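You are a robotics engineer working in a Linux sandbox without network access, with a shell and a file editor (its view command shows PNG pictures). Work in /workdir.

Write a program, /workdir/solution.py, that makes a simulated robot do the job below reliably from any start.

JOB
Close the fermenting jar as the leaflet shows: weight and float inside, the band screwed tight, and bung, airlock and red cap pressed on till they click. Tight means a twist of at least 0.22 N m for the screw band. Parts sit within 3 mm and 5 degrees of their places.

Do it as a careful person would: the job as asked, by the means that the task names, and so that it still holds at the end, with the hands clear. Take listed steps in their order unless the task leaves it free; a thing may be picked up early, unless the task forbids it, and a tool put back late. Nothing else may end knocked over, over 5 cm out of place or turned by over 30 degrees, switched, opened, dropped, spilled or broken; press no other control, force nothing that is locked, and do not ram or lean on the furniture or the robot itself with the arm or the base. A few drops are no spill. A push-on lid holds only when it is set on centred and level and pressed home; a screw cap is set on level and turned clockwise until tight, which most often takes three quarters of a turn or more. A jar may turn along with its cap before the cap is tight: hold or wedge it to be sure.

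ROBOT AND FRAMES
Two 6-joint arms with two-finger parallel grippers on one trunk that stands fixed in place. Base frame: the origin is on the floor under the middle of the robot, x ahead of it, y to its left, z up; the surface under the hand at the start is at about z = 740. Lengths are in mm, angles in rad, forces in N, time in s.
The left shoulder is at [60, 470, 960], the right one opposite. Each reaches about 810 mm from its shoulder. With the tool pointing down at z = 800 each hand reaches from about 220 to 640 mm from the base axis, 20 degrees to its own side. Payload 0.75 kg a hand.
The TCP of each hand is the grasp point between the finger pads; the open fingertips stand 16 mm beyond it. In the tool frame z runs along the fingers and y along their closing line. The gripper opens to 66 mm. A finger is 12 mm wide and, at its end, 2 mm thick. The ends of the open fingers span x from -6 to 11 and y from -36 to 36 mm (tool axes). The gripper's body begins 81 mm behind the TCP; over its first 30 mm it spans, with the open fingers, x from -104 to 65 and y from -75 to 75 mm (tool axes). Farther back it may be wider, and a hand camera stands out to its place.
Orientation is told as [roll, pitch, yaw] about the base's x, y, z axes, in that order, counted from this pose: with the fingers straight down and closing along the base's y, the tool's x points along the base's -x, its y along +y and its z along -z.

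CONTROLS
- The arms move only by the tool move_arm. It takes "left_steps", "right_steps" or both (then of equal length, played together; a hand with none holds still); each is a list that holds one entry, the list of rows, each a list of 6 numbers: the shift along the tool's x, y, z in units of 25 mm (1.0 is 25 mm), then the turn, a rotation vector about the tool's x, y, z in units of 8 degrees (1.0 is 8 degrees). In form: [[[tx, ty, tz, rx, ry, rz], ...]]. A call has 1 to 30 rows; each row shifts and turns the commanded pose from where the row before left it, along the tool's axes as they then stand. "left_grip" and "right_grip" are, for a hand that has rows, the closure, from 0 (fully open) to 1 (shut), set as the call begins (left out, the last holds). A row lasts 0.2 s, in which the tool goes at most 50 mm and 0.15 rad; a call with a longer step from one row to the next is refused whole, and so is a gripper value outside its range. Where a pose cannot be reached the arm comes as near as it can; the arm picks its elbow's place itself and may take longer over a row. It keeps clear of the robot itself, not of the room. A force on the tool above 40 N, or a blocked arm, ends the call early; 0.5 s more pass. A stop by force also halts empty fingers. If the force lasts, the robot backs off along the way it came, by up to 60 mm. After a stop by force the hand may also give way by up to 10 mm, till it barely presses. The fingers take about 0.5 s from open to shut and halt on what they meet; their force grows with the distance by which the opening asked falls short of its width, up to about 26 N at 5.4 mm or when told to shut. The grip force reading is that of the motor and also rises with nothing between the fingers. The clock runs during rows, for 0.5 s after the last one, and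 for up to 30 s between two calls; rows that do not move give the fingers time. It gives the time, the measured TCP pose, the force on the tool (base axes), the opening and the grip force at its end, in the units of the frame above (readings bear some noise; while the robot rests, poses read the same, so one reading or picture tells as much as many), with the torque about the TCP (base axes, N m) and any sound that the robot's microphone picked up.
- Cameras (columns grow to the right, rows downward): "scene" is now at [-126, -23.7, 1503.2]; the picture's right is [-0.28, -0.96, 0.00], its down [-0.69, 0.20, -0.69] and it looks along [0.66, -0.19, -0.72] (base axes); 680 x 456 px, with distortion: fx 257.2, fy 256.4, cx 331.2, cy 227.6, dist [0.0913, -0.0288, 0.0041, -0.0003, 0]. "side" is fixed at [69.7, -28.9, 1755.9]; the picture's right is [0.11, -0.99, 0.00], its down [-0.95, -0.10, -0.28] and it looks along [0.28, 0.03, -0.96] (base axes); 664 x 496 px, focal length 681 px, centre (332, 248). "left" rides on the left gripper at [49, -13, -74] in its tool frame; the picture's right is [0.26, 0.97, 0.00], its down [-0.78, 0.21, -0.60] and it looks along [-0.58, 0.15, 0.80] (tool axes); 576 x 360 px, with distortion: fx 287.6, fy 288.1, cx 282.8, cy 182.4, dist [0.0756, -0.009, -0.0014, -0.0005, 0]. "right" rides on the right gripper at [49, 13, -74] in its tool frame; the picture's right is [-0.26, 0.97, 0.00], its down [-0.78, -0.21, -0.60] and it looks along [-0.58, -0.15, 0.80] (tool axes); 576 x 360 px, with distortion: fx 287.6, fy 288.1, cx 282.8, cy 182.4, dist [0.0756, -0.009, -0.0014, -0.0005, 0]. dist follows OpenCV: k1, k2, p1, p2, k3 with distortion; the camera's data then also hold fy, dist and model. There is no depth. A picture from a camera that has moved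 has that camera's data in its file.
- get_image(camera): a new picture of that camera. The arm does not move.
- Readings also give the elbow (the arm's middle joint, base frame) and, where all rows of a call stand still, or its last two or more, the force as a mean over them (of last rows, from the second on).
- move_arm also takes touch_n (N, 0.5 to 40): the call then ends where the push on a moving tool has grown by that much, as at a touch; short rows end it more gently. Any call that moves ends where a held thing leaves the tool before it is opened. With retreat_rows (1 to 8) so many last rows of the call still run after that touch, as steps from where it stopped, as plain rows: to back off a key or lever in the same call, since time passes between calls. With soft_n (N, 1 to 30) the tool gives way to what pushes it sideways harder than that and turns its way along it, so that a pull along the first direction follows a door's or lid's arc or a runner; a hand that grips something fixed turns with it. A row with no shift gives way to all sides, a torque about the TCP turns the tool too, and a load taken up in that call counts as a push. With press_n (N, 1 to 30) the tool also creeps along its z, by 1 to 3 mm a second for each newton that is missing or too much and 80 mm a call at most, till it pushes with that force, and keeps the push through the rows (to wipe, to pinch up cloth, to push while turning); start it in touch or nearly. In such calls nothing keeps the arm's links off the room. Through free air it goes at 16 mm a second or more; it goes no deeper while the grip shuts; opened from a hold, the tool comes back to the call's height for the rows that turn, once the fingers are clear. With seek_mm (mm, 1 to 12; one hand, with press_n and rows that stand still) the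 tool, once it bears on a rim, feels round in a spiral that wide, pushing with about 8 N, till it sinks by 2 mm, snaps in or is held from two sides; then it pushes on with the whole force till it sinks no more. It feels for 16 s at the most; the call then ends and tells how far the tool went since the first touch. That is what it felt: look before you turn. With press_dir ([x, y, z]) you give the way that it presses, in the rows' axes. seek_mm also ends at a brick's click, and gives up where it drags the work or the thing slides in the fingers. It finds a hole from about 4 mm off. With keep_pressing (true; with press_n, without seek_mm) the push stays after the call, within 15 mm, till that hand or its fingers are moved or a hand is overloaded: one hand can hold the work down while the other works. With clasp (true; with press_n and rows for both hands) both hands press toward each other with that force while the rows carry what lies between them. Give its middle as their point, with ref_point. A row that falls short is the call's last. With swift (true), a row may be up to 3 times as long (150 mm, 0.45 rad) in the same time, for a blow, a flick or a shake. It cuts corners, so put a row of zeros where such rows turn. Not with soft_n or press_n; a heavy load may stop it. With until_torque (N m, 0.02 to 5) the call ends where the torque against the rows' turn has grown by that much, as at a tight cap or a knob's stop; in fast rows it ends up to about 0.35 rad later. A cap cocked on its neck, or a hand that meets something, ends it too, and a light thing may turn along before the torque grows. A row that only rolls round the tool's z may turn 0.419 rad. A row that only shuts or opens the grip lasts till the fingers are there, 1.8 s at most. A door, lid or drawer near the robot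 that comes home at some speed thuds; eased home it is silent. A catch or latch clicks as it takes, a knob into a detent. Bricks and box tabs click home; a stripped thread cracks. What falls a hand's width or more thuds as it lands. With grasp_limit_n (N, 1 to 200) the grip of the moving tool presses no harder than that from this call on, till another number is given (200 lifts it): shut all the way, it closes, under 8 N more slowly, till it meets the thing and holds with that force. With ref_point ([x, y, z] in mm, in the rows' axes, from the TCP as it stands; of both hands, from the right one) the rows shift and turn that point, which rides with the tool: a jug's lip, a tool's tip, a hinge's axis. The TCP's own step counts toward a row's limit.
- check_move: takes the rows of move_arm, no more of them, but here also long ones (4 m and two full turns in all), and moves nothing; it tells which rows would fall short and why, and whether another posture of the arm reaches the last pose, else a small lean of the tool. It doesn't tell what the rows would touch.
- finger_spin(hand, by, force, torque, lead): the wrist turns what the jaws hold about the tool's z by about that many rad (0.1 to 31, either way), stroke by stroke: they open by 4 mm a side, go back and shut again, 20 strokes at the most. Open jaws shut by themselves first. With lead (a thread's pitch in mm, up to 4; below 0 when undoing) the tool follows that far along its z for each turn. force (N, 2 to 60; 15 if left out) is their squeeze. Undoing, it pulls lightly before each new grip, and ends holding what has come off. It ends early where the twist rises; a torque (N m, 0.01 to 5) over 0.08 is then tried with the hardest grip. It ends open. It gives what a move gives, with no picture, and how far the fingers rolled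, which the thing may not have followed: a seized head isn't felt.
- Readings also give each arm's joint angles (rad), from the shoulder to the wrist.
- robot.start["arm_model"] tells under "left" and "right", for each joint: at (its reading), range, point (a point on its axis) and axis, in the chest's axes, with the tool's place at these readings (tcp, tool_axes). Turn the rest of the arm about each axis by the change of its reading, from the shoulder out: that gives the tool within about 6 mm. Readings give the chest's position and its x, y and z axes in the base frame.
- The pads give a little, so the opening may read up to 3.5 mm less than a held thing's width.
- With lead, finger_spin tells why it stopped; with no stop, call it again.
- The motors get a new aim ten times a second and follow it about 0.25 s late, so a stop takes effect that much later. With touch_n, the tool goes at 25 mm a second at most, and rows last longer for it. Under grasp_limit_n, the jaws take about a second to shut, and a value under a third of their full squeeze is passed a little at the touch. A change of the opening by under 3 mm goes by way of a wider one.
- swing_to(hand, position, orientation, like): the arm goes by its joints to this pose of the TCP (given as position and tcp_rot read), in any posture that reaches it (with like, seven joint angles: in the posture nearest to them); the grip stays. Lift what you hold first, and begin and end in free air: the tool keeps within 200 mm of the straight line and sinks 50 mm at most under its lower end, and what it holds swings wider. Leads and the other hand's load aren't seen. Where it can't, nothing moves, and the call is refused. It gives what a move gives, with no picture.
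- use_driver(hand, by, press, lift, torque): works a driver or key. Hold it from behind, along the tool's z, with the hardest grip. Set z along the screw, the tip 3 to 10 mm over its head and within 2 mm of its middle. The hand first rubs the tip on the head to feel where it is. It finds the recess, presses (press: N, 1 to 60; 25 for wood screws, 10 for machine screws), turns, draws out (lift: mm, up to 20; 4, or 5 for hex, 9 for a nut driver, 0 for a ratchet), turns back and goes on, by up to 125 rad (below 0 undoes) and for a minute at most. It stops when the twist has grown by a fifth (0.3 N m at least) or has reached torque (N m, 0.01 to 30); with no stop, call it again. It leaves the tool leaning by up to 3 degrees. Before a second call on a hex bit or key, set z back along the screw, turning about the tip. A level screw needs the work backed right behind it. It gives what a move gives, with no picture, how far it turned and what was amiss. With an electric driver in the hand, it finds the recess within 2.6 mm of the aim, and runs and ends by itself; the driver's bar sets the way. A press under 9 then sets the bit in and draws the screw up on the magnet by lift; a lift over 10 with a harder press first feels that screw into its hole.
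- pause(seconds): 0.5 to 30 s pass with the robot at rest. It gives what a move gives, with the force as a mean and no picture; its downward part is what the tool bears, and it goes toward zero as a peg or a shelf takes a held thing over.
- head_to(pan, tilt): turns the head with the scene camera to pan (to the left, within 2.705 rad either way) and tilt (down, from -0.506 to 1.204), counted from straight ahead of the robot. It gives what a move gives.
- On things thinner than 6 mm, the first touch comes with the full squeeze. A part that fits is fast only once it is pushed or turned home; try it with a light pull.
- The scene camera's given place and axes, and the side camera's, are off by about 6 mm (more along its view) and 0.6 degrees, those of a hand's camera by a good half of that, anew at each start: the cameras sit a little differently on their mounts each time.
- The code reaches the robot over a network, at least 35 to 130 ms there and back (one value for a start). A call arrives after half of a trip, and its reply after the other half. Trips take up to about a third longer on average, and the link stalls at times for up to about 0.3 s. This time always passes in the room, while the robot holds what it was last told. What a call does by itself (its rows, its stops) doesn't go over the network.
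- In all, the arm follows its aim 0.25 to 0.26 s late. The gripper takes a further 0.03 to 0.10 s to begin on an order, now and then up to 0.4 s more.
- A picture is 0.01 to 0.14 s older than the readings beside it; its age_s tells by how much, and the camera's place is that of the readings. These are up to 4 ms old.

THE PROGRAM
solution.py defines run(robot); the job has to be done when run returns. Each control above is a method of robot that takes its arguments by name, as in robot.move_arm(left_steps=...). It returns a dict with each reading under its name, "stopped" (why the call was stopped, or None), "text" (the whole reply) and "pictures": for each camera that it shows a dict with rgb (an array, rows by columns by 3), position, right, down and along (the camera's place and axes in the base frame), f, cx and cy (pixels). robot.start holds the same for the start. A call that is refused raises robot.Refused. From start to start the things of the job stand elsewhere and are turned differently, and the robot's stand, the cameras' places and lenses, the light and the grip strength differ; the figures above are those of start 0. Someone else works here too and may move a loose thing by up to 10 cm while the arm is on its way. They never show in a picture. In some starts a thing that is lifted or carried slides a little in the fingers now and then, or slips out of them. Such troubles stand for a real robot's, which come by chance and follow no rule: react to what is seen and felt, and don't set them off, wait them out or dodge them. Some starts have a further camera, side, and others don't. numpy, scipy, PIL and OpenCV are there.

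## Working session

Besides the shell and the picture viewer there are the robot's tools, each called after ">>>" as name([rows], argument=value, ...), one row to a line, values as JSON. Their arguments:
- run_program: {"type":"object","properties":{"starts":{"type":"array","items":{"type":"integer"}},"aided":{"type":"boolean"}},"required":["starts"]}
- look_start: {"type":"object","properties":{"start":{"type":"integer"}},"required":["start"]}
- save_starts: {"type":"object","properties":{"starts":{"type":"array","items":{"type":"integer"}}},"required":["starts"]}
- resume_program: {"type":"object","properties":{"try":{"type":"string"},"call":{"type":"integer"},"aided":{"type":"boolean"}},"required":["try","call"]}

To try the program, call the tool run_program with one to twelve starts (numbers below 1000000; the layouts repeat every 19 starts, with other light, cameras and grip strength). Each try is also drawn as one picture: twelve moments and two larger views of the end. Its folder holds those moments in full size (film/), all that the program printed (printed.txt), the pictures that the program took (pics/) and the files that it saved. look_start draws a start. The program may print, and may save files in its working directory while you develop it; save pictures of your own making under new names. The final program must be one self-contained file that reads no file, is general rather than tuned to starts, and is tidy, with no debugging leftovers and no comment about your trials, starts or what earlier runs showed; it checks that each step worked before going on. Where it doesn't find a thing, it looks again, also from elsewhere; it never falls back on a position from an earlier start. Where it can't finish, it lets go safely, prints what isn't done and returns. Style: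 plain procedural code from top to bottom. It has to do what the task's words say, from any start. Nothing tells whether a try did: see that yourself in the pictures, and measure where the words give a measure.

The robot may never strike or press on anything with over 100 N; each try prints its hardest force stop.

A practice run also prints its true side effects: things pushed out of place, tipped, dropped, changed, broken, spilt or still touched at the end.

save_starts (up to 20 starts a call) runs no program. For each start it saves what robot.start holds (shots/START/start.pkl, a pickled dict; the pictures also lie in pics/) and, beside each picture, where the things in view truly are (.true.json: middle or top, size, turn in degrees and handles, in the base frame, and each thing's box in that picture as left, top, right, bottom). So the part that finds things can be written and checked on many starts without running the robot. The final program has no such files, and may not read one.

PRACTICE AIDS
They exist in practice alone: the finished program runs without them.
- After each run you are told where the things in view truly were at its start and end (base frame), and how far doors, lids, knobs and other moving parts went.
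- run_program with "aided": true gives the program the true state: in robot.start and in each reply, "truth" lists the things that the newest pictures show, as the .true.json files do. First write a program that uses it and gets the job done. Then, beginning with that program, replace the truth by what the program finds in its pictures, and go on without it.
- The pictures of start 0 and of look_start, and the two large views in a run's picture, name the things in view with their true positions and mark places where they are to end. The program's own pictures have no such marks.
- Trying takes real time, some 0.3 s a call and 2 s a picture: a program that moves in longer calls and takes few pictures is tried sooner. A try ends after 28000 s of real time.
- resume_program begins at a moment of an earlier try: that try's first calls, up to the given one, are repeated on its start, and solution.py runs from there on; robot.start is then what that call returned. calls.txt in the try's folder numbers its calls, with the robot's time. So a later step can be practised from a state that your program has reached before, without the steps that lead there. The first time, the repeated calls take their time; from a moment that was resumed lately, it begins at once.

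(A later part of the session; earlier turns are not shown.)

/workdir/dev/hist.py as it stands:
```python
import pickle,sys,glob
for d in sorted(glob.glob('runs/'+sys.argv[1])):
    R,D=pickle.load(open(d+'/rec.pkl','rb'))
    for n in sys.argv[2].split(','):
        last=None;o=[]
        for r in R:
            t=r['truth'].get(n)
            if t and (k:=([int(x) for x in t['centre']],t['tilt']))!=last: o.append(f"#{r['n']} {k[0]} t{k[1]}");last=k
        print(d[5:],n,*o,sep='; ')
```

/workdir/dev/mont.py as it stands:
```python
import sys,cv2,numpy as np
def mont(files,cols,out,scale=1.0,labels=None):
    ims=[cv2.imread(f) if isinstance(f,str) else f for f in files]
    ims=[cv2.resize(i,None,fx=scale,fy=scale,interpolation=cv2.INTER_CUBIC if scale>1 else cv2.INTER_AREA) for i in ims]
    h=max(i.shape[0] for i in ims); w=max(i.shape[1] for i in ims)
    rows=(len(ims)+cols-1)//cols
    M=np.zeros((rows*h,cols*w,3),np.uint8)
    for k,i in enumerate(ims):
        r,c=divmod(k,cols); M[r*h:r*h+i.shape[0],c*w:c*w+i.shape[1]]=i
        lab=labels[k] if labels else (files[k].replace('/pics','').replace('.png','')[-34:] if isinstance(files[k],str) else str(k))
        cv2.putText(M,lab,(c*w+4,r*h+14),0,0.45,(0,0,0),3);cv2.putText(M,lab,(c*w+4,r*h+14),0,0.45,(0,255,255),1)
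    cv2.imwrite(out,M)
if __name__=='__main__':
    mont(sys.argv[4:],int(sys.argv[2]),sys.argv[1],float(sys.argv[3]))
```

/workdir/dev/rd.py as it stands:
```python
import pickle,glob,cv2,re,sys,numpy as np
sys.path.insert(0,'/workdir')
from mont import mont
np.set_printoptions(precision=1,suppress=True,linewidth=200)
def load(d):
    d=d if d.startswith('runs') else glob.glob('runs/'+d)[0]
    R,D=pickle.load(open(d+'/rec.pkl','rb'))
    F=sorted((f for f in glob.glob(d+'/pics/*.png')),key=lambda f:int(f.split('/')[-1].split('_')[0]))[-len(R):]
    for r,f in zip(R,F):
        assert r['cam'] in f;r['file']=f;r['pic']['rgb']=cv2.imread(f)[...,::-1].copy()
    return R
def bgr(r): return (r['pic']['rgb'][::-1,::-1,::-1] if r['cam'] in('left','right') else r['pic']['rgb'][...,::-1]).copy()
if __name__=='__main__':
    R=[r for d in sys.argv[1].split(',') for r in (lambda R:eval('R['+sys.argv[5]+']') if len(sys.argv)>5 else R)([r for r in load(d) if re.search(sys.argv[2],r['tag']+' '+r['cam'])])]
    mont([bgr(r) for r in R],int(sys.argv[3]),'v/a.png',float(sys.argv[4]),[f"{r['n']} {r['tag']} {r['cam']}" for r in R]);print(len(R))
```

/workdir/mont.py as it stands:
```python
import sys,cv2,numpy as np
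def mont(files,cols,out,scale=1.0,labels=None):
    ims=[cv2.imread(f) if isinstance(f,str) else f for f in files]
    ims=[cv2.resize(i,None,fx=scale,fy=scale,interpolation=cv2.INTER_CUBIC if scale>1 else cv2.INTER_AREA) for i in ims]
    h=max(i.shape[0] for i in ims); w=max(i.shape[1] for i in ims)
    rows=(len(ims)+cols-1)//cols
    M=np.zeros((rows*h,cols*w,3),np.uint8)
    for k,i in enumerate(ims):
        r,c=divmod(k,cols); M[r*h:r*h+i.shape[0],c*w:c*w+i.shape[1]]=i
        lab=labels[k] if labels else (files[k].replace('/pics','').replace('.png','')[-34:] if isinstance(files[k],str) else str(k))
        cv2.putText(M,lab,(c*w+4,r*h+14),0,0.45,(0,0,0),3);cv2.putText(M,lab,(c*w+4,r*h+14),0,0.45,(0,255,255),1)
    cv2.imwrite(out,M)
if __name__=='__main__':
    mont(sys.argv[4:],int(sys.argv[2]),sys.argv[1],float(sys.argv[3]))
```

```bash
cd /workdir; python3 dev/hist.py '040_start10[48]' band,board | cut -c1-200; grep -h "band" runs/008*/log.txt | head -3 | cut -c1-200; sed -n '/^def run/,/^# ====/p' runs/040_start104/solution.py | tail -32; grep -n "" runs/040_start104/log.txt | tail -12 | cut -c1-160; python3 dev/rd.py 042_start0 'pick right bung|survey' 4 0.75 '3:11'
```

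```text
040_start104; band; #4 [465, -210, 767] t0; #24 [455, -267, 767] t0
040_start104; board; #4 [430, -210, 749] t0
040_start108; band; #4 [390, -115, 767] t0; #24 [361, -109, 767] t0
040_start108; board; #4 [356, -108, 749] t0
   truth band [365.0, -110.0, 767.0] -90.0 0 [758.0, 776.0]
   truth band [329.0, -29.0, 767.0] -88.0 0 [758.0, 776.0]
   truth band [329.0, -29.0, 767.0] -88.0 0 [758.0, 776.0]
                do_step(step)
                done.append(step)
                break
            except (RuntimeError, robot.Refused) as trouble:
                print(f"{step}: {trouble}")
                if attempt:
                    return
                clear_hands()
                if "not where it was" in str(trouble):
                    survey([])
                    arrange_jar()
    clear_hands()
def run(robot):
    wake(robot);call('head_to',pan=0.0,tilt=0.9);picture('scene')
    for n in ('jar',)+ORDER: things[n]=body(n,tfoot(n))
    for n in ('jar',)+ORDER:
        if n=='jar': h,l='left',.5
        else:
            w=ways(n,np.array([330.,400]) if 0 else things['jar']['foot']);p=things[n]['foot']
            h=min(SIDE,key=lambda h:apart(p,SHOULDER[h]));l=next((l for l in(.2,.4,.6,.8) if spare_reach(h,p,900,l)>10),.8)
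        a=dict(TRUTH[n]);make_way(h,things[n]['foot']);travel(h,things[n]['foot']+(HT[n]+(0 if n=='jar' else 15))*UP+(10*UP if n=='jar' else 0),l);call('pause',seconds=1.5);picture('scene');t=TRUTH[n]
        if apart(a['centre'],t['centre'])>3: log('SHOVED',n,a['centre'],t['centre'],'%.0f'%apart(a['centre'],t['centre']),t['tilt'],t['foot_top_z']);things[n]=body(n,tfoot(n));look(h)
        if n=='jar': rise(h,30)


# ======================= dev wrapper
def run(robot):
    _dog()
    try: _run(_R(robot))
    except BaseException: log(traceback.format_exc())
    finally: log('END',clock(),'real %.0f'%(time.time()-T0));faulthandler.cancel_dump_traceback_later();pickle.dump((REC,DRV),open('rec.pkl','wb'))
def picture(c): return link['robot'].get_image(camera=c)['pictures'][c]
1:SHOVED band [465.0, -210.0, 767.0] [455.0, -267.0, 767.0] 58 0 [758.0, 776.0]
2:END 66 real 108
8
```

```bash
cd /workdir && wc -l src/*.py && cat src/10_head.py src/20_arm.py
```

```text
   88 src/10_head.py
  198 src/20_arm.py
  136 src/30_see.py
  131 src/40_calib.py
  180 src/50_parts.py
   97 src/60_plan.py
  129 src/70_look.py
  294 src/80_work.py
   66 src/90_run.py
 1319 total
"""Close the fermenting jar: weight, lid, screw band, bung, airlock, float and red cap.

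Lengths are in mm and angles in rad. Both arms are first calibrated on the parts board. One hand
then fits each part while the camera of the other hand watches from the side.
"""
import cv2
import numpy as np
from scipy.optimize import least_squares
from scipy.spatial.transform import Rotation

TABLE_Z = 740.0
BOARD = np.array([250.0, 160.0, 18.0])
UP = np.array([0.0, 0.0, 1.0])

SIDE = {"left": -1.0, "right": 1.0}
OTHER = {"left": "right", "right": "left"}
SHOULDER = {hand: np.array([60.0, -470.0 * side, 960.0]) for hand, side in SIDE.items()}
UPPER_ARM, FOREARM, WRIST, KINK = 305.9, 300.0, 199.8, 0.196
DOWN = np.diag([-1.0, 1.0, -1.0])
FLANGE = np.array([[0.0, 0.0, 1.0], [0.0, 1.0, 0.0], [-1.0, 0.0, 0.0]])
TIP = np.array([4.6, 0.0, 16.0])
ON_AXIS = np.array([0.0, 0.0, 16.0])
HEEL = np.array([8.5, 0.0, 16.0])
FULL_OPENING = 66.0
STIFFNESS = np.array([60.0, 265.0, 250.0, 90.0, 270.0, 10.0]) * 1000
# How far a motor's aim leads its joint while the joint falls (first row) or rises (second row).
LEAD = np.array([[-2.0, -35.0, -14.0, 0.0, -7.0, 0.0], [2.0, -4.0, -1.0, 0.0, 1.0, 0.0]]) / 1000
LEAD_RANGE = np.array([3.0, 14.0, 10.0, 6.0, 8.0, 8.0]) / 1000

# The four corners of a fingertip and of the finger 40 mm back, y counted outward from its pad.
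FINGER = np.array([[[9.54, 1.71, 16], [9.54, -0.05, 16], [-0.29, -0.05, 16], [-0.29, 1.71, 16]],
                   [[17.39, 19.52, -24], [17.39, 3.98, -24], [-14.77, 3.98, -24], [-14.77, 19.52, -24]]])

# Every part is round. Its profile runs through (radius, height), outward along the bottom first.
PROFILE = {
    "jar": [(0, 4.7), (30, 4.7), (31.2, 6), (31.2, 98.2), (0, 98.2)],
    "weight": [(0, 0), (23.2, 0), (23.2, 7.7), (21.3, 10), (6.9, 10), (6.9, 24), (5.5, 25.5), (0, 25.5)],
    "lid": [(7.5, 0), (24.3, 0.2), (24.3, 5.8), (28.5, 5.8), (28.5, 8.8), (11.8, 8.8), (11.8, 17.6), (7.5, 17.2)],
    "band": [(29.5, 0), (31.7, 0), (31.7, 16.5), (30.3, 18), (23.4, 18), (23.4, 16), (29.5, 16)],
    "bung": [(4.7, 0), (5.7, 0), (7.2, 3.5), (7.2, 12), (11.6, 12), (11.6, 24), (4.7, 24)],
    "airlock": [(0, 0), (3, 0), (4, 2.5), (4, 12), (7, 12), (7, 24.5), (16, 26), (16, 76), (0, 76)],
    "float": [(0, 0), (11.9, 0), (11.9, 39), (10, 41), (0, 41)],
    "cap": [(0, 0), (18.6, 0), (18.6, 12), (0, 12)],
}
COLOUR = {"jar": "orange", "weight": "blue", "lid": "white", "band": "yellow", "bung": "black",
          "airlock": "pale blue", "float": "yellow", "cap": "red"}
# These are known by the border of their colour alone, amplified so many times.
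GLASSY = {"jar": 60, "airlock": 160}
EDGE_DOUBT = 3.0
JAR_RADIUS, JAR_HEIGHT, STEM = 35.0, 135.0, 12.0
JAR_WEIGHT = 4.5

ORDER = ("weight", "lid", "band", "bung", "airlock", "float", "cap")
# What each part sits on, how high its foot then is over that one's foot, how much higher it
# first touches, and how far it may lie to the side and tilt when it is seated.
SEAT = {"weight": ("jar", 99, 36, 2.0, 0.02), "lid": ("jar", 129, 6, 0.2, 0.005),
        "band": ("lid", -2, 11, 0.2, 0.005), "bung": ("lid", 6, 12, 0.4, 0.01),
        "airlock": ("bung", 12, 12, 0.4, 0.02), "float": ("airlock", 29, 47, 1.5, 0.03),
        "cap": ("airlock", 69, 7, 1.5, 0.03)}
THREAD_TRAVEL = 5.0
# Torques in N m at which the band counts as snug and as tight, the wrist's friction included.
SNUG, TIGHT = 0.13, 0.31
# How high over its seat a part is let go. The float drops the last bit, where the fingers cannot follow.
RELEASE = {"weight": 2.0, "lid": 0.5, "band": 0.5, "bung": 3.0, "airlock": 4.0, "float": 20.0, "cap": 1.5}
CLICKING = ("bung", "airlock", "cap")
PUSH_STEP = {"bung": 3.0, "airlock": 1.5}
# Height of the fingertips over the part's foot, width when held, opening on the way in, squeeze.
GRASP = {"jar": (119, 56, 66, 200), "weight": (18, 13.5, 21, 200), "lid": (13, 22, 40, 200),
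         "band": (7, 62, 66, 200), "bung": (16, 23, 40, 200), "airlock": (38, 31, 50, 9),
         "float": (33, 23, 40, 200), "cap": (5.5, 36.5, 54, 200)}
# The tool's leans, the best first. With the weight the fingers have to enter the jar's neck.
LEANS = (0.5, 0.6, 0.4, 0.7, 0.3, 0.8, 0.2, 0.9)
STEEP_LEANS = (0.25, 0.15, 0.35, 0.45)
# Points of the gripper's body and fingers, in tool axes.
HAND = np.array([(x, y, z) for x in (-104, -62, -20, 22, 65) for y in (-75, -38, 0, 38, 75) for z in (-81, -111)]
                + [(x, y, z) for z in (-30, -55) for x in (-20, 20) for y in (-50, 50)]
                + [(50, y, z) for y in (-35, 35) for z in (-150, -200)])

GRID_STEP = 4.0
GRID = np.dstack(np.meshgrid(np.arange(180, 700, GRID_STEP), np.arange(-540, 420, GRID_STEP), indexing="ij"))

link = {}
arms = {}
board = {}
things = {}
done = []


# ---------------------------------------------------------------- geometry

def unit(vector):
    return vector / np.maximum(np.linalg.norm(vector, axis=-1, keepdims=True), 1e-9)


def turn(vector):
    return Rotation.from_rotvec(vector).as_matrix()


def about(axis, angle):
    """Rotation about the x (0), y (1) or z (2) axis."""
    i, j = (axis + 1) % 3, (axis + 2) % 3
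    matrix = np.eye(3)
    matrix[i, i] = matrix[j, j] = np.cos(angle)
    matrix[j, i], matrix[i, j] = np.sin(angle), -np.sin(angle)
    return matrix


def apart(a, b):
    """Horizontal distance."""
    return np.linalg.norm(np.asarray(a)[..., :2] - np.asarray(b)[..., :2], axis=-1)


def at_height(point, z):
    return np.array([point[0], point[1], z])


def forward(hand, q):
    """Place and axes of the tool for six joint angles."""
    side = SIDE[hand]
    axes = about(2, side * q[0]) @ about(1, q[1])
    place = SHOULDER[hand] + axes @ about(1, KINK)[:, 2] * UPPER_ARM
    axes = axes @ about(1, q[2] - np.pi / 2)
    place = place + axes[:, 0] * FOREARM
    axes = axes @ about(0, side * q[3]) @ about(1, q[4]) @ about(0, side * q[5])
    return place + axes[:, 0] * WRIST, axes @ FLANGE


def inverse(hand, point, lean, roll=0.0, ref=TIP):
    """Joint angles that put the tool's point ref there, the tool leaning away from the shoulder."""
    lever = about(1, -lean) @ DOWN @ about(2, roll) @ (ref + WRIST * UP)
    away = point - SHOULDER[hand]
    out = np.sqrt(max(away[0] ** 2 + away[1] ** 2 - lever[1] ** 2, 1.0))
    azimuth = np.arctan2(away[1], away[0]) - np.arctan2(lever[1], out)
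    r, h = out - lever[0], away[2] - lever[2]
    cosine = (r * r + h * h - UPPER_ARM ** 2 - FOREARM ** 2) / (2 * UPPER_ARM * FOREARM)
    bend = np.arccos(np.clip(cosine, -1, 1))
    lift = np.arctan2(r, h) - np.arctan2(FOREARM * np.sin(bend), UPPER_ARM + FOREARM * np.cos(bend))
    return np.array([SIDE[hand] * azimuth, lift - KINK, bend + KINK, 0.0,
                     np.pi - lean - lift - bend, SIDE[hand] * roll])


def reaches(hand, point, lean, roll=0.0, ref=TIP, bend=0.5):
    """Whether the arm gets there with its elbow still bent that much."""
    q = inverse(hand, point, lean, roll, ref)
    return bend + KINK < q[2] < 2.9 and -1.0 < q[1] < 1.15 and -1.7 < q[4] < 2.1


# ---------------------------------------------------------------- moving the arms

def call(control, **arguments):
    """Use a control of the robot; keep its readings, and count the clicks and pops that it heard."""
    reply = getattr(link["robot"], control)(**arguments)
    if "left_position" in reply:
        link["reply"] = reply
    heard = reply.get("heard") or ""
    link["clicks"] += heard.count("snap")
    link["pops"] += heard.count("pop")
    return reply


def reading(hand, name):
    return np.array(link["reply"][f"{hand}_{name}"], float)


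def joints(hand):
    """The joint readings, refined by the finer reading of the tool's place."""
    q = np.delete(reading(hand, "joint angles"), 2)
    miss = reading(hand, "position") - forward(hand, q)[0]
    return q + np.linalg.pinv(levers(hand, q, np.zeros(3)), rcond=0.05) @ miss


def levers(hand, q, ref):
    """How far the tool's point ref moves for each rad of each joint."""
    poses = [forward(hand, q + step) for step in np.eye(7, 6, -1) * 1e-5]
    points = np.array([place + axes @ ref for place, axes in poses])
    return (points[1:] - points[0]).T / 1e-5


def pose(hand):
    return forward(hand, joints(hand) + arms[hand]["offset"])


def where(hand, ref=TIP):
    place, axes = pose(hand)
    return place + axes @ ref


def attitude(hand):
    """Lean and roll of the tool."""
    q = joints(hand) + arms[hand]["offset"]
    axes = about(2, -SIDE[hand] * q[0]) @ forward(hand, q)[1]
    return np.arctan2(axes[0, 2], -axes[2, 2]), np.arctan2(axes[1, 0], axes[1, 1])


def swing(hand, q):
    """Go by the joints. This also tells exactly where the motors aim."""
    arm = arms[hand]
    aim = q + arm["lead"].mean(axis=0)
    place, axes = forward(hand, aim)
    call("swing_to", hand=hand, position=place.tolist(), like=np.insert(aim, 2, 0.0).tolist(),
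         orientation=Rotation.from_matrix(axes @ DOWN).as_euler("xyz").tolist())
    arm["aim"] = aim


def play(hand, aims, opening=None, **options):
    """Send a series of joint aims as rows. Tells whether they ran through."""
    arm = arms[hand]
    rows = []
    for aim in aims:
        row = row_between(hand, arm["aim"], aim)
        count = 2 + int(max(np.linalg.norm(row[:3]) / 1.8, np.linalg.norm(row[3:])))
        series = np.linspace(arm["aim"], aim, count)
        rows += [row_between(hand, *pair) for pair in zip(series, series[1:])]
        arm["aim"] = aim
    if opening is not None:
        options[f"{hand}_grip"] = float(np.clip(1 - opening / FULL_OPENING, 0, 1))
    for first in range(0, len(rows), 30):
        if call("move_arm", **{f"{hand}_steps": [rows[first:first + 30]]}, **options)["stopped"]:
            swing(hand, joints(hand))
            return False
    return True


def row_between(hand, first, second):
    (start, axes), (end, turned) = forward(hand, first), forward(hand, second)
    spin = Rotation.from_matrix(axes.T @ turned).as_rotvec()
    return np.r_[(end - start) @ axes / 25, np.degrees(spin) / 8].tolist()


def drive(hand, path, learn=True, push=0.0, **options):
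    """Follow a joint path, each motor leading by its friction, and end with the motors at ease.
    All the while the tool pushes down with so many N, or bears a load if they are below 0."""
    lead = arms[hand]["lead"]
    steps = np.diff(np.vstack([joints(hand), path]), axis=0)
    leads = np.where(steps > 1e-5, lead[1], np.where(steps < -1e-5, lead[0], lead.mean(axis=0)))
    strain = -push * levers(hand, path[-1], ON_AXIS)[2] / STIFFNESS
    aims = list(path + leads + strain)
    ease = path[-1] + lead.mean(axis=0) + strain
    if not play(hand, aims + [aims[-1], ease], **options):
        raise RuntimeError(f"the {hand} arm was stopped on its way")
    if learn:
        moved = np.array([steps[-1] < -1e-5, steps[-1] > 1e-5])
        lead += moved * (path[-1] - joints(hand)) * [0, 0.8, 0.6, 0, 0.4, 0]
        np.clip(lead, LEAD - LEAD_RANGE, LEAD + LEAD_RANGE, out=lead)


def move(hand, point, lean, roll=0.0, ref=TIP, step=25.0, **options):
    """Bring the tool's point ref there in a straight line."""
    if not reaches(hand, point, lean, roll, ref, bend=0.2):
        raise RuntimeError(f"the {hand} arm cannot reach {np.round(point)}")
    start, end = np.r_[where(hand, ref), attitude(hand)], np.r_[point, lean, roll]
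    count = 2 + int(np.linalg.norm((end - start) / [step, step, step, 0.08, 0.12]))
    path = [inverse(hand, s[:3], s[3], s[4], ref) for s in np.linspace(start, end, count)[1:]]
    drive(hand, path - arms[hand]["offset"], **options)


def nudge(hand, shift, ref=TIP, **options):
    """A small shift by the waist, shoulder and wrist; the elbow, which sticks, stays as it is."""
    q = joints(hand)
    lever = levers(hand, q + arms[hand]["offset"], ref)[:, [0, 1, 4]]
    change = np.linalg.solve(lever, shift)
    q[[3, 5]] = arms[hand]["aim"][[3, 5]]
    q[[0, 1, 4]] += change * (np.abs(change) * np.linalg.norm(lever, axis=0) > [0.3, 0.5, 0.3])
    drive(hand, q[None], **options)


def settle(hand, point, ref=TIP, within=0.5):
    """Nudge the tool's point ref until it is there. Tells whether it got there."""
    for _ in range(8):
        miss = point - where(hand, ref)
        if np.hypot(*miss[:2]) < within and abs(miss[2]) < 2 * within:
            return True
        nudge(hand, miss, ref)
    return False


def grip(hand, opening, force=200):
    """Set the opening of the fingers; gives the width at which they stand."""
    play(hand, [arms[hand]["aim"]] * 6, opening=opening, grasp_limit_n=force)
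    return float(reading(hand, "grip_width"))


def park_place(hand):
    return np.array([330.0, -430.0 * SIDE[hand], 1040.0])
```

```bash
cd /workdir && cat src/30_see.py src/40_calib.py src/50_parts.py
```

```text
# ---------------------------------------------------------------- pictures

def as_view(picture):
    u, _, v = np.linalg.svd(np.array([picture["right"], picture["down"], picture["along"]]).T)
    image = cv2.GaussianBlur(np.asarray(picture["rgb"], np.float32), (0, 0), 0.7)
    return {"place": np.array(picture["position"], float), "axes": u @ v, "image": image,
            "focal": np.array([picture["f"], picture.get("fy", picture["f"])]),
            "centre": np.array([picture["cx"], picture["cy"]]),
            "dist": np.array(picture.get("dist", np.zeros(5))), "tints": {},
            "free": np.pad(np.ones(np.subtract(image.shape[:2], 8), np.float32), 4)}


def look(hand):
    """A picture of a hand's camera, with the camera's calibrated pose."""
    view = as_view(call("get_image", camera=hand)["pictures"][hand])
    view["hand"] = hand
    view["arms"] = {each: (joints(each), float(reading(each, "grip_width"))) for each in SIDE}
    return locate_view(view)


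def camera_pose(hand, q, offset, mount):
    place, axes = forward(hand, q + offset)
    return {"place": place + axes @ mount["place"], "axes": axes @ mount["axes"]}


def locate_view(view):
    """Set the camera's pose from the calibration, and blank out the fingers of both hands."""
    own = view["hand"]
    view.update(camera_pose(own, view["arms"][own][0], arms[own]["offset"], arms[own]["mount"]))
    view["free"][4:-4, 4:-4] = 1
    height, width = view["free"].shape
    for hand, (q, opening) in view["arms"].items():
        place, axes = forward(hand, q + arms[hand]["offset"])
        for side in (1, -1):
            corners = place + finger_corners(opening, side, 1.55) @ axes.T
            if ((corners - view["place"]) @ view["axes"][:, 2]).min() > 10:
                pixels = project(view, corners)
                if hand == own:
                    pixels = np.vstack([pixels, [width * (side > 0), height]])
                hull = cv2.convexHull(np.round(pixels).astype(np.int32))
                cv2.fillConvexPoly(view["free"], hull, 0)
                cv2.polylines(view["free"], [hull], True, 0, 6)
    return view


def finger_corners(opening, side, length):
    """The corners of a fingertip and of a cut through the finger farther back, in tool axes."""
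    corners = np.vstack([FINGER[0], FINGER[0] + length * (FINGER[1] - FINGER[0])])
    return (corners + [0, opening / 2, 0]) * [1, side, 1]


def project(view, points):
    return lens(view, (points - view["place"]) @ view["axes"])


def lens(view, seen):
    k1, k2, p1, p2, k3 = view["dist"]
    depth = np.maximum(seen[..., 2], 1e-3)
    x, y = np.clip(seen[..., 0] / depth, -1.5, 1.5), np.clip(seen[..., 1] / depth, -1.1, 1.1)
    square = x * x + y * y
    gain = 1 + square * (k1 + square * (k2 + square * k3))
    bent = [x * gain + 2 * p1 * x * y + p2 * (square + 2 * x * x),
            y * gain + 2 * p2 * x * y + p1 * (square + 2 * y * y)]
    return np.stack(bent, axis=-1) * view["focal"] + view["centre"]


def sample(image, pixels, border=cv2.BORDER_CONSTANT):
    if not len(pixels):
        return np.zeros(pixels.shape[:-1] + image.shape[2:])
    grid = pixels.reshape(len(pixels), -1, 2).astype(np.float32)
    values = cv2.remap(image, grid, None, cv2.INTER_LINEAR, borderMode=border)
    return values.reshape(pixels.shape[:-1] + image.shape[2:])


def tint(view, colour):
    """How much each pixel has of a colour, whatever the exposure and the colour cast."""
    if not view["tints"]:
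        pixels = view["image"][::4, ::4].reshape(-1, 3) + 8
        pale = pixels[pixels[:, 2] >= np.percentile(pixels[:, 2], 70)]
        r, g, b = np.moveaxis((view["image"] + 8) / np.median(pale, axis=0), -1, 0)
        red, yellow, blue = (r - g) / (r + g), (g - b) / (g + b), (b - r) / (b + r + 0.25)
        view["tints"].update({
            "red": np.clip(3 * (red - yellow) - 0.4, 0, 1), "yellow": np.clip(2 * yellow - 3 * np.abs(red), 0, 1),
            "orange": np.clip(np.minimum(-3 * blue, 5 * yellow), 0, 2), "wood": np.clip(2 * (r - b), 0, 1.5),
            "blue": np.clip(3 * blue, 0, 1), "pale blue": np.clip(6 * blue, -2, 1.2),
            "white": np.clip(np.minimum(r, b), 0, 1.5), "black": np.clip(1.5 - 2 * np.maximum(r, b), 0, 1)})
    return view["tints"][colour]


def grain(image, blur, floor):
    """The direction of the edges as a doubled angle, of length 1 where an edge is clear."""
    smooth = np.atleast_3d(cv2.GaussianBlur(image, (0, 0), blur))
    dy, dx = np.gradient(smooth, axis=(0, 1))
    power = (dx * dx + dy * dy).sum(axis=-1, keepdims=True) + floor ** 2
    return np.dstack([(dx * dx - dy * dy).sum(axis=-1), 2 * (dx * dy).sum(axis=-1)]) / power


def doubled(normals):
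    return np.stack([normals[:, 0] ** 2 - normals[:, 1] ** 2, 2 * normals[:, 0] * normals[:, 1]], -1)


def trace(view, points, tangents, outward):
    """Pixels of points on an outline, and the outline's outward normals in the picture."""
    pixels = project(view, points)
    along = unit(project(view, points + 0.1 * tangents) - pixels)
    normals = along[:, ::-1] * [1, -1]
    sense = ((project(view, points + 0.1 * outward) - pixels) * normals).sum(axis=1)
    return pixels, normals * np.where(sense < 0, -1, 1)[:, None]


def edges(image, pixels, normals, reach):
    """The edge near each pixel along its normal, with a weight. A grey image must fall outward."""
    steps = np.arange(-reach - 1, reach + 1.01, 0.5)
    lines = pixels[:, None] + steps[:, None] * normals[:, None]
    along = (normals[:, ::-1] * [1, -1])[:, None]
    values = sum(sample(image, lines + k * along, cv2.BORDER_REPLICATE) for k in (-1.5, 0, 1.5)) / 3
    fall = values[:, :-2] - values[:, 2:]
    fall = np.maximum(fall, 0) if image.ndim == 2 else np.linalg.norm(fall, axis=-1)
    before, here, after = fall[:, :-2], fall[:, 1:-1], fall[:, 2:]
    merit = (here >= before) * (here > after) * np.sqrt(here) * np.exp(-(steps[2:-2] / reach) ** 2)
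    best = np.arange(len(pixels)), merit.argmax(axis=1)
    curve = np.minimum(before[best] - 2 * here[best] + after[best], -1e-6)
    shift = steps[2:-2][best[1]] + 0.25 * np.clip((before[best] - after[best]) / curve, -1, 1)
    return pixels + shift[:, None] * normals, (merit[best] > 0) * np.clip((here[best] - 2.5) / 12, 0, 1)


def from_above(views, maps, z):
    """The mean of the views' maps over a level grid at height z, as far as it is seen."""
    total, count = 0.0, 0.1 * len(views)
    for view, values in zip(views, maps):
        pixels = project(view, np.dstack([GRID, np.broadcast_to(z, GRID.shape[:2])]))
        seen = sample(view["free"], pixels)
        total, count = total + seen * sample(values, pixels), count + seen
    return (total / count).astype(np.float32)


# ---------------------------------------------------------------- calibration on the board

def find_board():
    """Find the wooden board roughly with the head's camera, turning the head if need be."""
    span = np.arange(-45, 46) * GRID_STEP
    cells = np.dstack(np.meshgrid(span, span, indexing="ij"))
    for pan in (0.0, -0.4, 0.4):
        call("head_to", pan=pan, tilt=0.9)
        view = as_view(call("get_image", camera="scene")["pictures"]["scene"])
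        wood = from_above([view], [np.minimum(tint(view, "wood"), 0.9)], TABLE_Z + BOARD[2])
        guesses = []
        for yaw in np.arange(0, np.pi, 0.04):
            beyond = (np.abs(cells @ about(2, yaw)[:2, :2]) - BOARD[:2] / 2).max(axis=-1)
            score = cv2.filter2D(wood, -1, contrast_kernel(beyond, 24))
            guesses.append((score.max(), *GRID.reshape(-1, 2)[score.argmax()], yaw))
        if max(guesses)[0] > 0.2:
            board["pose"] = np.array(max(guesses)[1:])
            return
    raise RuntimeError("the parts board was not found")


def contrast_kernel(beyond, rim):
    """Weights that compare the inside of a shape with a rim around it."""
    inside, around = beyond < 0, (beyond > 0) & (beyond < rim)
    return (inside / inside.sum() - around / around.sum()).astype(np.float32)


def beyond_board(points):
    """Distance outside the board's edge, below 0 on the board."""
    local = (np.asarray(points)[..., :2] - board["pose"][:2]) @ about(2, board["pose"][2])[:2, :2]
    over = np.abs(local) - BOARD[:2] / 2
    return np.linalg.norm(np.maximum(over, 0), axis=-1) + np.minimum(over.max(axis=-1), 0)


def ground(points):
    return TABLE_Z + BOARD[2] * (beyond_board(points) < 0)


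def on_board(view, board_pose):
    """The view with its camera's pose counted from the board."""
    axes = about(2, board_pose[2])
    return dict(view, place=(view["place"] - at_height(board_pose, TABLE_Z)) @ axes, axes=axes.T @ view["axes"])


def board_outline(view):
    """Where the wood meets the background: lower edges on the near sides, upper ones on the far."""
    lines = []
    for k in range(4):
        outward, along = about(2, k * np.pi / 2).T[:2]
        middle = outward * BOARD / 2
        middle[2] = 0.0 if (view["place"] - middle) @ outward > 0 else BOARD[2]
        lines += [(middle + t * along * BOARD, along, outward) for t in np.linspace(-0.47, 0.47, 25)]
    return np.moveaxis(lines, 1, 0)


def finger_outline(opening):
    lines = []
    for side in (1, -1):
        corners = finger_corners(opening, side, 1.0)
        for a, b, last in ((0, 4, 0.8), (2, 6, 0.8), (1, 2, 0.8)):
            along, outward = corners[b] - corners[a], corners[[a, b]].mean(axis=0) - corners.mean(axis=0)
            lines += [(corners[a] + t * along, unit(along), unit(outward)) for t in np.linspace(0.15, last, 30)]
    return np.moveaxis(lines, 1, 0)


def swivel(view, wood):
    """The view turned so that the board's outline falls on the edges of the wood."""
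    outline = board_outline(view)
    normals = trace(view, *outline)[1]
    slope = np.dstack(np.gradient(cv2.GaussianBlur(wood, (0, 0), 4))[::-1])
    slope *= view["free"][..., None] / (np.linalg.norm(slope, axis=-1, keepdims=True) + 3)
    span = np.arange(-0.2, 0.201, 0.0125)
    turns = turn(np.stack(np.meshgrid(span, span, np.arange(-0.12, 0.13, 0.04)), -1).reshape(-1, 3))
    pixels = lens(view, (outline[0] - view["place"]) @ view["axes"] @ turns)
    return dict(view, axes=view["axes"] @ turns[(sample(slope, pixels) * normals).sum(axis=(1, 2)).argmin()])


def calibrate(views):
    """Fit joint offsets, camera mounts and the board's pose to the edges of board and fingers."""
    spread = np.r_[30, 30, 0.1, np.tile(np.repeat([0.04, 0.04, 4.0, 0.007], 3), 2)]
    woods = [90 * tint(view, "wood") for view in views]
    steady = {}
    for hand in SIDE:
        own = [view for view in views if view["hand"] == hand]
        dark = -np.mean([view["image"].max(axis=-1) for view in own], axis=0)
        steady[hand] = own[0], dark, finger_outline(np.mean([view["arms"][hand][1] for view in own]))

    def model(x):
        change = x * spread
        fitted = {hand: {"offset": arms[hand]["offset"] + part[:6],
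                         "mount": {"place": arms[hand]["mount"]["place"] + part[6:9],
                                   "axes": turn(part[9:]) @ arms[hand]["mount"]["axes"]}}
                  for hand, part in zip(SIDE, change[3:].reshape(2, 12))}
        return board["pose"] + change[:3], fitted

    def cameras(x):
        board_pose, fitted = model(x)
        poses = [camera_pose(v["hand"], v["arms"][v["hand"]][0], **fitted[v["hand"]]) for v in views]
        return ([on_board(dict(view, **each), board_pose) for view, each in zip(views, poses)]
                + [dict(steady[hand][0], **fitted[hand]["mount"]) for hand in SIDE])

    def misses(x, matches):
        return [((project(view, points) - found) * normals).sum(axis=1)
                for view, (points, found, normals) in zip(cameras(x), matches)]

    x = np.zeros(len(spread))
    for number, reach in enumerate((20, 12, 8, 5, 3, 3)):
        matches, weights = [], []
        for k, view in enumerate(cameras(x)):
            if k < len(views):
                view = swivel(view, woods[k]) if number == 0 else view
                image, outline = woods[k], board_outline(view)
            else:
                image, outline = steady[view["hand"]][1:]
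            pixels, normals = trace(view, *outline)
            found, weight = edges(image, pixels, normals, reach)
            matches.append((outline[0], found, normals))
            weights.append(weight * (sample(view["free"], found) if k < len(views) else 1))
        weight = trust = np.concatenate(weights)
        for _ in range(3):
            x = least_squares(lambda x: np.r_[np.concatenate(misses(x, matches)) * trust / 2, x], x, max_nfev=2).x
            miss = np.concatenate(misses(x, matches))
            trust = weight / np.hypot(1, 5 * miss / reach)
    if np.mean((np.abs(miss) < 1.5) * weight) < 0.3:
        return False
    board["pose"], fitted = model(x)
    for hand in SIDE:
        arms[hand].update(fitted[hand])
    return True



# ---------------------------------------------------------------- finding and measuring the parts

def body(name, foot, axis=UP, slack=(5.0, 1.5, 0.005)):
    """A part's supposed pose. The slack tells how far it may be off sideways, upward and in tilt."""
    return {"name": name, "foot": np.array(foot, float), "axis": np.array(axis, float), "slack": slack}


def size(name):
    """Radius and height."""
    return np.max(PROFILE[name], axis=0)


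def hides(part, points, eye):
    """Which points the part hides from the eye."""
    rays = points[:, None] + unit(eye - points)[:, None] * np.arange(1.5, 90, 1.2)[:, None] - part["foot"]
    z = rays @ part["axis"]
    r = np.sqrt(np.maximum((rays * rays).sum(axis=-1) - z * z, 0)) + 0.1
    profile = PROFILE[part["name"]]
    inside = np.zeros(r.shape, bool)
    for (r0, z0), (r1, z1) in zip(profile, profile[1:] + profile[:1]):
        if z0 != z1:
            inside ^= ((z0 > z) != (z1 > z)) & (r < r0 + (z - z0) * (r1 - r0) / (z1 - z0))
    return inside.any(axis=1)


def outline(part, eye, others=()):
    """Points, tangents and outward directions along the edges of the part that the eye sees."""
    height = (eye - part["foot"]) @ part["axis"]
    toward = eye - part["foot"] - height * part["axis"]
    distance = np.linalg.norm(toward)
    frame = np.array([unit(toward), np.cross(part["axis"], unit(toward)), part["axis"]])
    corners = np.array(PROFILE[part["name"]], float)
    sides = np.roll(corners, -1, axis=0) - corners
    normals = unit(sides[:, ::-1] * [1, -1])
    lines = []
    for k, (r, z) in enumerate(corners):
        for angle in np.linspace(0, 2 * np.pi, int(2.5 * r), endpoint=False):
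            facing = normals[[k - 1, k]] @ [distance * np.cos(angle) - r, height - z] > 0
            if facing.sum() == 1 or (facing.all() and part["name"] not in GLASSY and normals[k - 1] @ normals[k] < 0.5):
                lines.append((angle, (r, 0, z), (0, 1, 0), np.insert(normals[k - 1] + normals[k], 1, 0)))
        if sides[k, 1] > 4 and sides[k, 0] == 0 and r < 0.9 * distance:
            lines += [(sense * np.arccos(r / distance), (r, 0, level), UP, (1, 0, 0))
                      for sense in (1, -1) for level in np.arange(z + 1.5, z + sides[k, 1] - 1, 2.0)]
    turns = turn(np.outer([line[0] for line in lines], UP))
    points, tangents, outward = np.einsum("nij,nkj->kni", turns, np.array([line[1:] for line in lines])) @ frame
    points = points + part["foot"]
    solids = [part] + [other for other in others if other["name"] not in (part["name"], "airlock")]
    seen = ~np.any([hides(solid, points, eye) for solid in solids], axis=0) & (points[:, 2] > ground(points) - 5)
    return points[seen], tangents[seen], outward[seen]


def drawn(view, part, others=()):
    """The part's outline as far as the picture shows it: points, pixels and normals."""
    points, tangents, outward = outline(part, view["place"], others)
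    pixels, normals = trace(view, points, tangents, outward)
    seen = sample(view["free"], pixels) > 0.9
    return points[seen], pixels[seen], normals[seen]


def plate(view, name):
    """The image in which a part's edges are sought."""
    return GLASSY[name] * tint(view, COLOUR[name]) if name in GLASSY else view["image"]


def likeness(view, part, reach, others=()):
    """How well the part's outline fits the picture when it is shifted by up to reach pixels."""
    points, tangents, outward = outline(part, view["place"], others)
    pixels, normals = trace(view, points, tangents, outward)
    image = plate(view, part["name"])
    if image.ndim == 2:
        slope = -np.dstack(np.gradient(cv2.GaussianBlur(image, (0, 0), 1.2))[::-1])
        field = slope / np.hypot(np.linalg.norm(slope, axis=-1, keepdims=True), 2.0)
    else:
        field, normals = grain(image, 1.0, 3.0), doubled(normals)
    field = np.pad(field * view["free"][..., None], ((2 * reach + 1,) * 2, (2 * reach + 1,) * 2, (0, 0)))
    total = np.zeros((2 * reach + 1, 2 * reach + 1), np.float32)
    corners = np.clip(np.round(pixels).astype(int) + reach + 1, 0, np.array(field.shape[1::-1]) - len(total))
    for (x, y), normal in zip(corners, normals):
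        total += field[y:y + len(total), x:x + len(total)] @ normal
    return total / (len(points) + 10)


def search(views, parts, span, rise=0.0, others=()):
    """The parts shifted together to where they fit the views best, within span sideways and rise upward."""
    across, upward = np.arange(-span, span + 0.1, 0.5), np.arange(-rise, rise + 0.1, 0.5)
    shifts = np.stack(np.meshgrid(across, across, upward), axis=-1)
    score = -0.1 * (np.linalg.norm(shifts, axis=-1) / span) ** 2
    for view in views:
        for part in parts:
            if len(drawn(view, part, [*parts, *others])[0]) > 15:
                middle = part["foot"] + size(part["name"])[1] / 2 * part["axis"]
                moves = project(view, middle + shifts) - project(view, middle)
                reach = int(min(np.abs(moves).max(), 100)) + 2
                fits = likeness(view, part, reach, [*parts, *others])
                score = score + sample(fits + cv2.dilate(fits, None), moves + reach)
    return [dict(part, foot=part["foot"] + shifts.reshape(-1, 3)[score.argmax()]) for part in parts]


def fit(views, parts, joined=0):
    """Fit parts to the edges in the views; so many first parts may also shift as one. The first
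    camera counts as exact, the others may be a little off. Each part gets its share of matched edges."""
    parts, given, views = [dict(part) for part in parts], views, [dict(view) for view in views]
    slacks = np.array([part["slack"] for part in parts])[:, [0, 0, 1, 2, 2]]
    spread = np.r_[slacks.ravel(), np.zeros(3), np.full(3 * len(views) - 3, 2.0)]
    together = np.zeros((len(spread), 3))
    together[:5 * joined] = np.tile(np.eye(5, 3) * [5, 5, 1.5], (joined, 1))
    basis = np.c_[np.diag(spread), together]
    total = np.zeros(basis.shape[1])
    for reach in (4, 3, 2.5, 2):
        rows, misses, weights, owners = [np.zeros((0, len(spread)))], [], [], []
        for i, view in enumerate(views):
            for j, part in enumerate(parts):
                points, pixels, normals = drawn(view, part, parts)
                if len(points) < 8:
                    continue
                found, weight = edges(plate(view, part["name"]), pixels, normals, reach)
                slope = np.array([((project(view, points + 0.1 * step) - pixels) * normals).sum(axis=1) * 10
                                  for step in np.eye(3)]).T
                row = np.zeros((len(points), len(spread)))
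                row[:, 5 * j:5 * j + 5] = np.c_[slope, np.cross(points - part["foot"], slope)[:, :2]]
                row[:, 5 * len(parts) + 3 * i:][:, :3] = -slope
                rows.append(row)
                misses += list(((found - pixels) * normals).sum(axis=1))
                weights += list(weight)
                owners += [j] * len(points)
        rows, misses, weights, owners = np.vstack(rows) @ basis, np.array(misses), np.array(weights), np.array(owners)
        left = 0.3 * misses
        for _ in range(6):
            trust = weights / (1 + (4 * left / reach) ** 2) / EDGE_DOUBT
            step = np.linalg.solve((rows.T * trust) @ rows + np.eye(len(total)), (rows.T * trust) @ misses - total)
            left = misses - rows @ step
        total += step
        part_changes, view_changes = np.split(basis @ step, [5 * len(parts)])
        matched = np.minimum(2 * weights, 1) * (np.abs(left) < 1)
        for j, (part, change) in enumerate(zip(parts, part_changes.reshape(-1, 5))):
            part.update(foot=part["foot"] + change[:3], axis=turn([*change[3:], 0]) @ part["axis"],
                        match=matched[owners == j].sum() / ((owners == j).sum() + 10))
        for view, change in zip(views, view_changes.reshape(-1, 3)):
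            view["place"] = view["place"] + change
    for old, new in zip(given, views):
        old["drift"] = new["place"] - old["place"]
    return parts


def candidates(views, name, count=5):
    """The places where the views agree that something of the part's colour and shape stands."""
    radius = size(name)[0]
    levels = [z for r, z in PROFILE[name] if r > radius - 3]
    low, high = min(levels), max(levels)
    feet = np.dstack([GRID, ground(GRID)]).astype(np.float32)
    total, sightings = 0.0, 1.0
    for view in views:
        away = unit((feet - view["place"]) * [1, 1, 0])
        across = np.cross(UP, away)
        rims = [(-away, low, -1), (away, high, 1), (across, (low + high) / 2, 0), (-across, (low + high) / 2, 0)]
        colour, contrasts, seen = np.maximum(tint(view, COLOUR[name]), -0.2), [], 1.0
        for outward, z, rise in rims:
            inner, outer = (project(view, feet + (radius + gap) * outward + (z + gap * rise) * UP) for gap in (-3, 5))
            contrasts.append(sample(colour, inner) - sample(colour, outer))
            seen = seen * sample(view["free"], inner) * sample(view["free"], outer)
        total, sightings = total + seen * np.sort(contrasts, axis=0)[:3].mean(axis=0), sightings + seen
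    score, found = total / sightings, []
    for _ in range(count):
        found.append(dict(body(name, feet.reshape(-1, 3)[score.argmax()]), colour=score.max()))
        score[apart(GRID, found[-1]["foot"]) < 25] = -9
    return found


def find(views, name):
    """The part where the views show it standing, or None."""
    found = []
    for guess in candidates(views, name):
        in_hole = name in ("bung", "airlock") and guess["foot"][2] > TABLE_Z
        for depth in (0, STEM)[:1 + in_hole] if guess["colour"] > 0.12 else ():
            found += fit(views, search(views, [dict(guess, foot=guess["foot"] - depth * UP)], 12))
    least = 0.3 if name == "airlock" else 0.55
    found = [part for part in found if part["match"] > least + max(0.28 - part["colour"], 0)]
    return max(found, key=lambda part: part["match"] + part["colour"], default=None)
```

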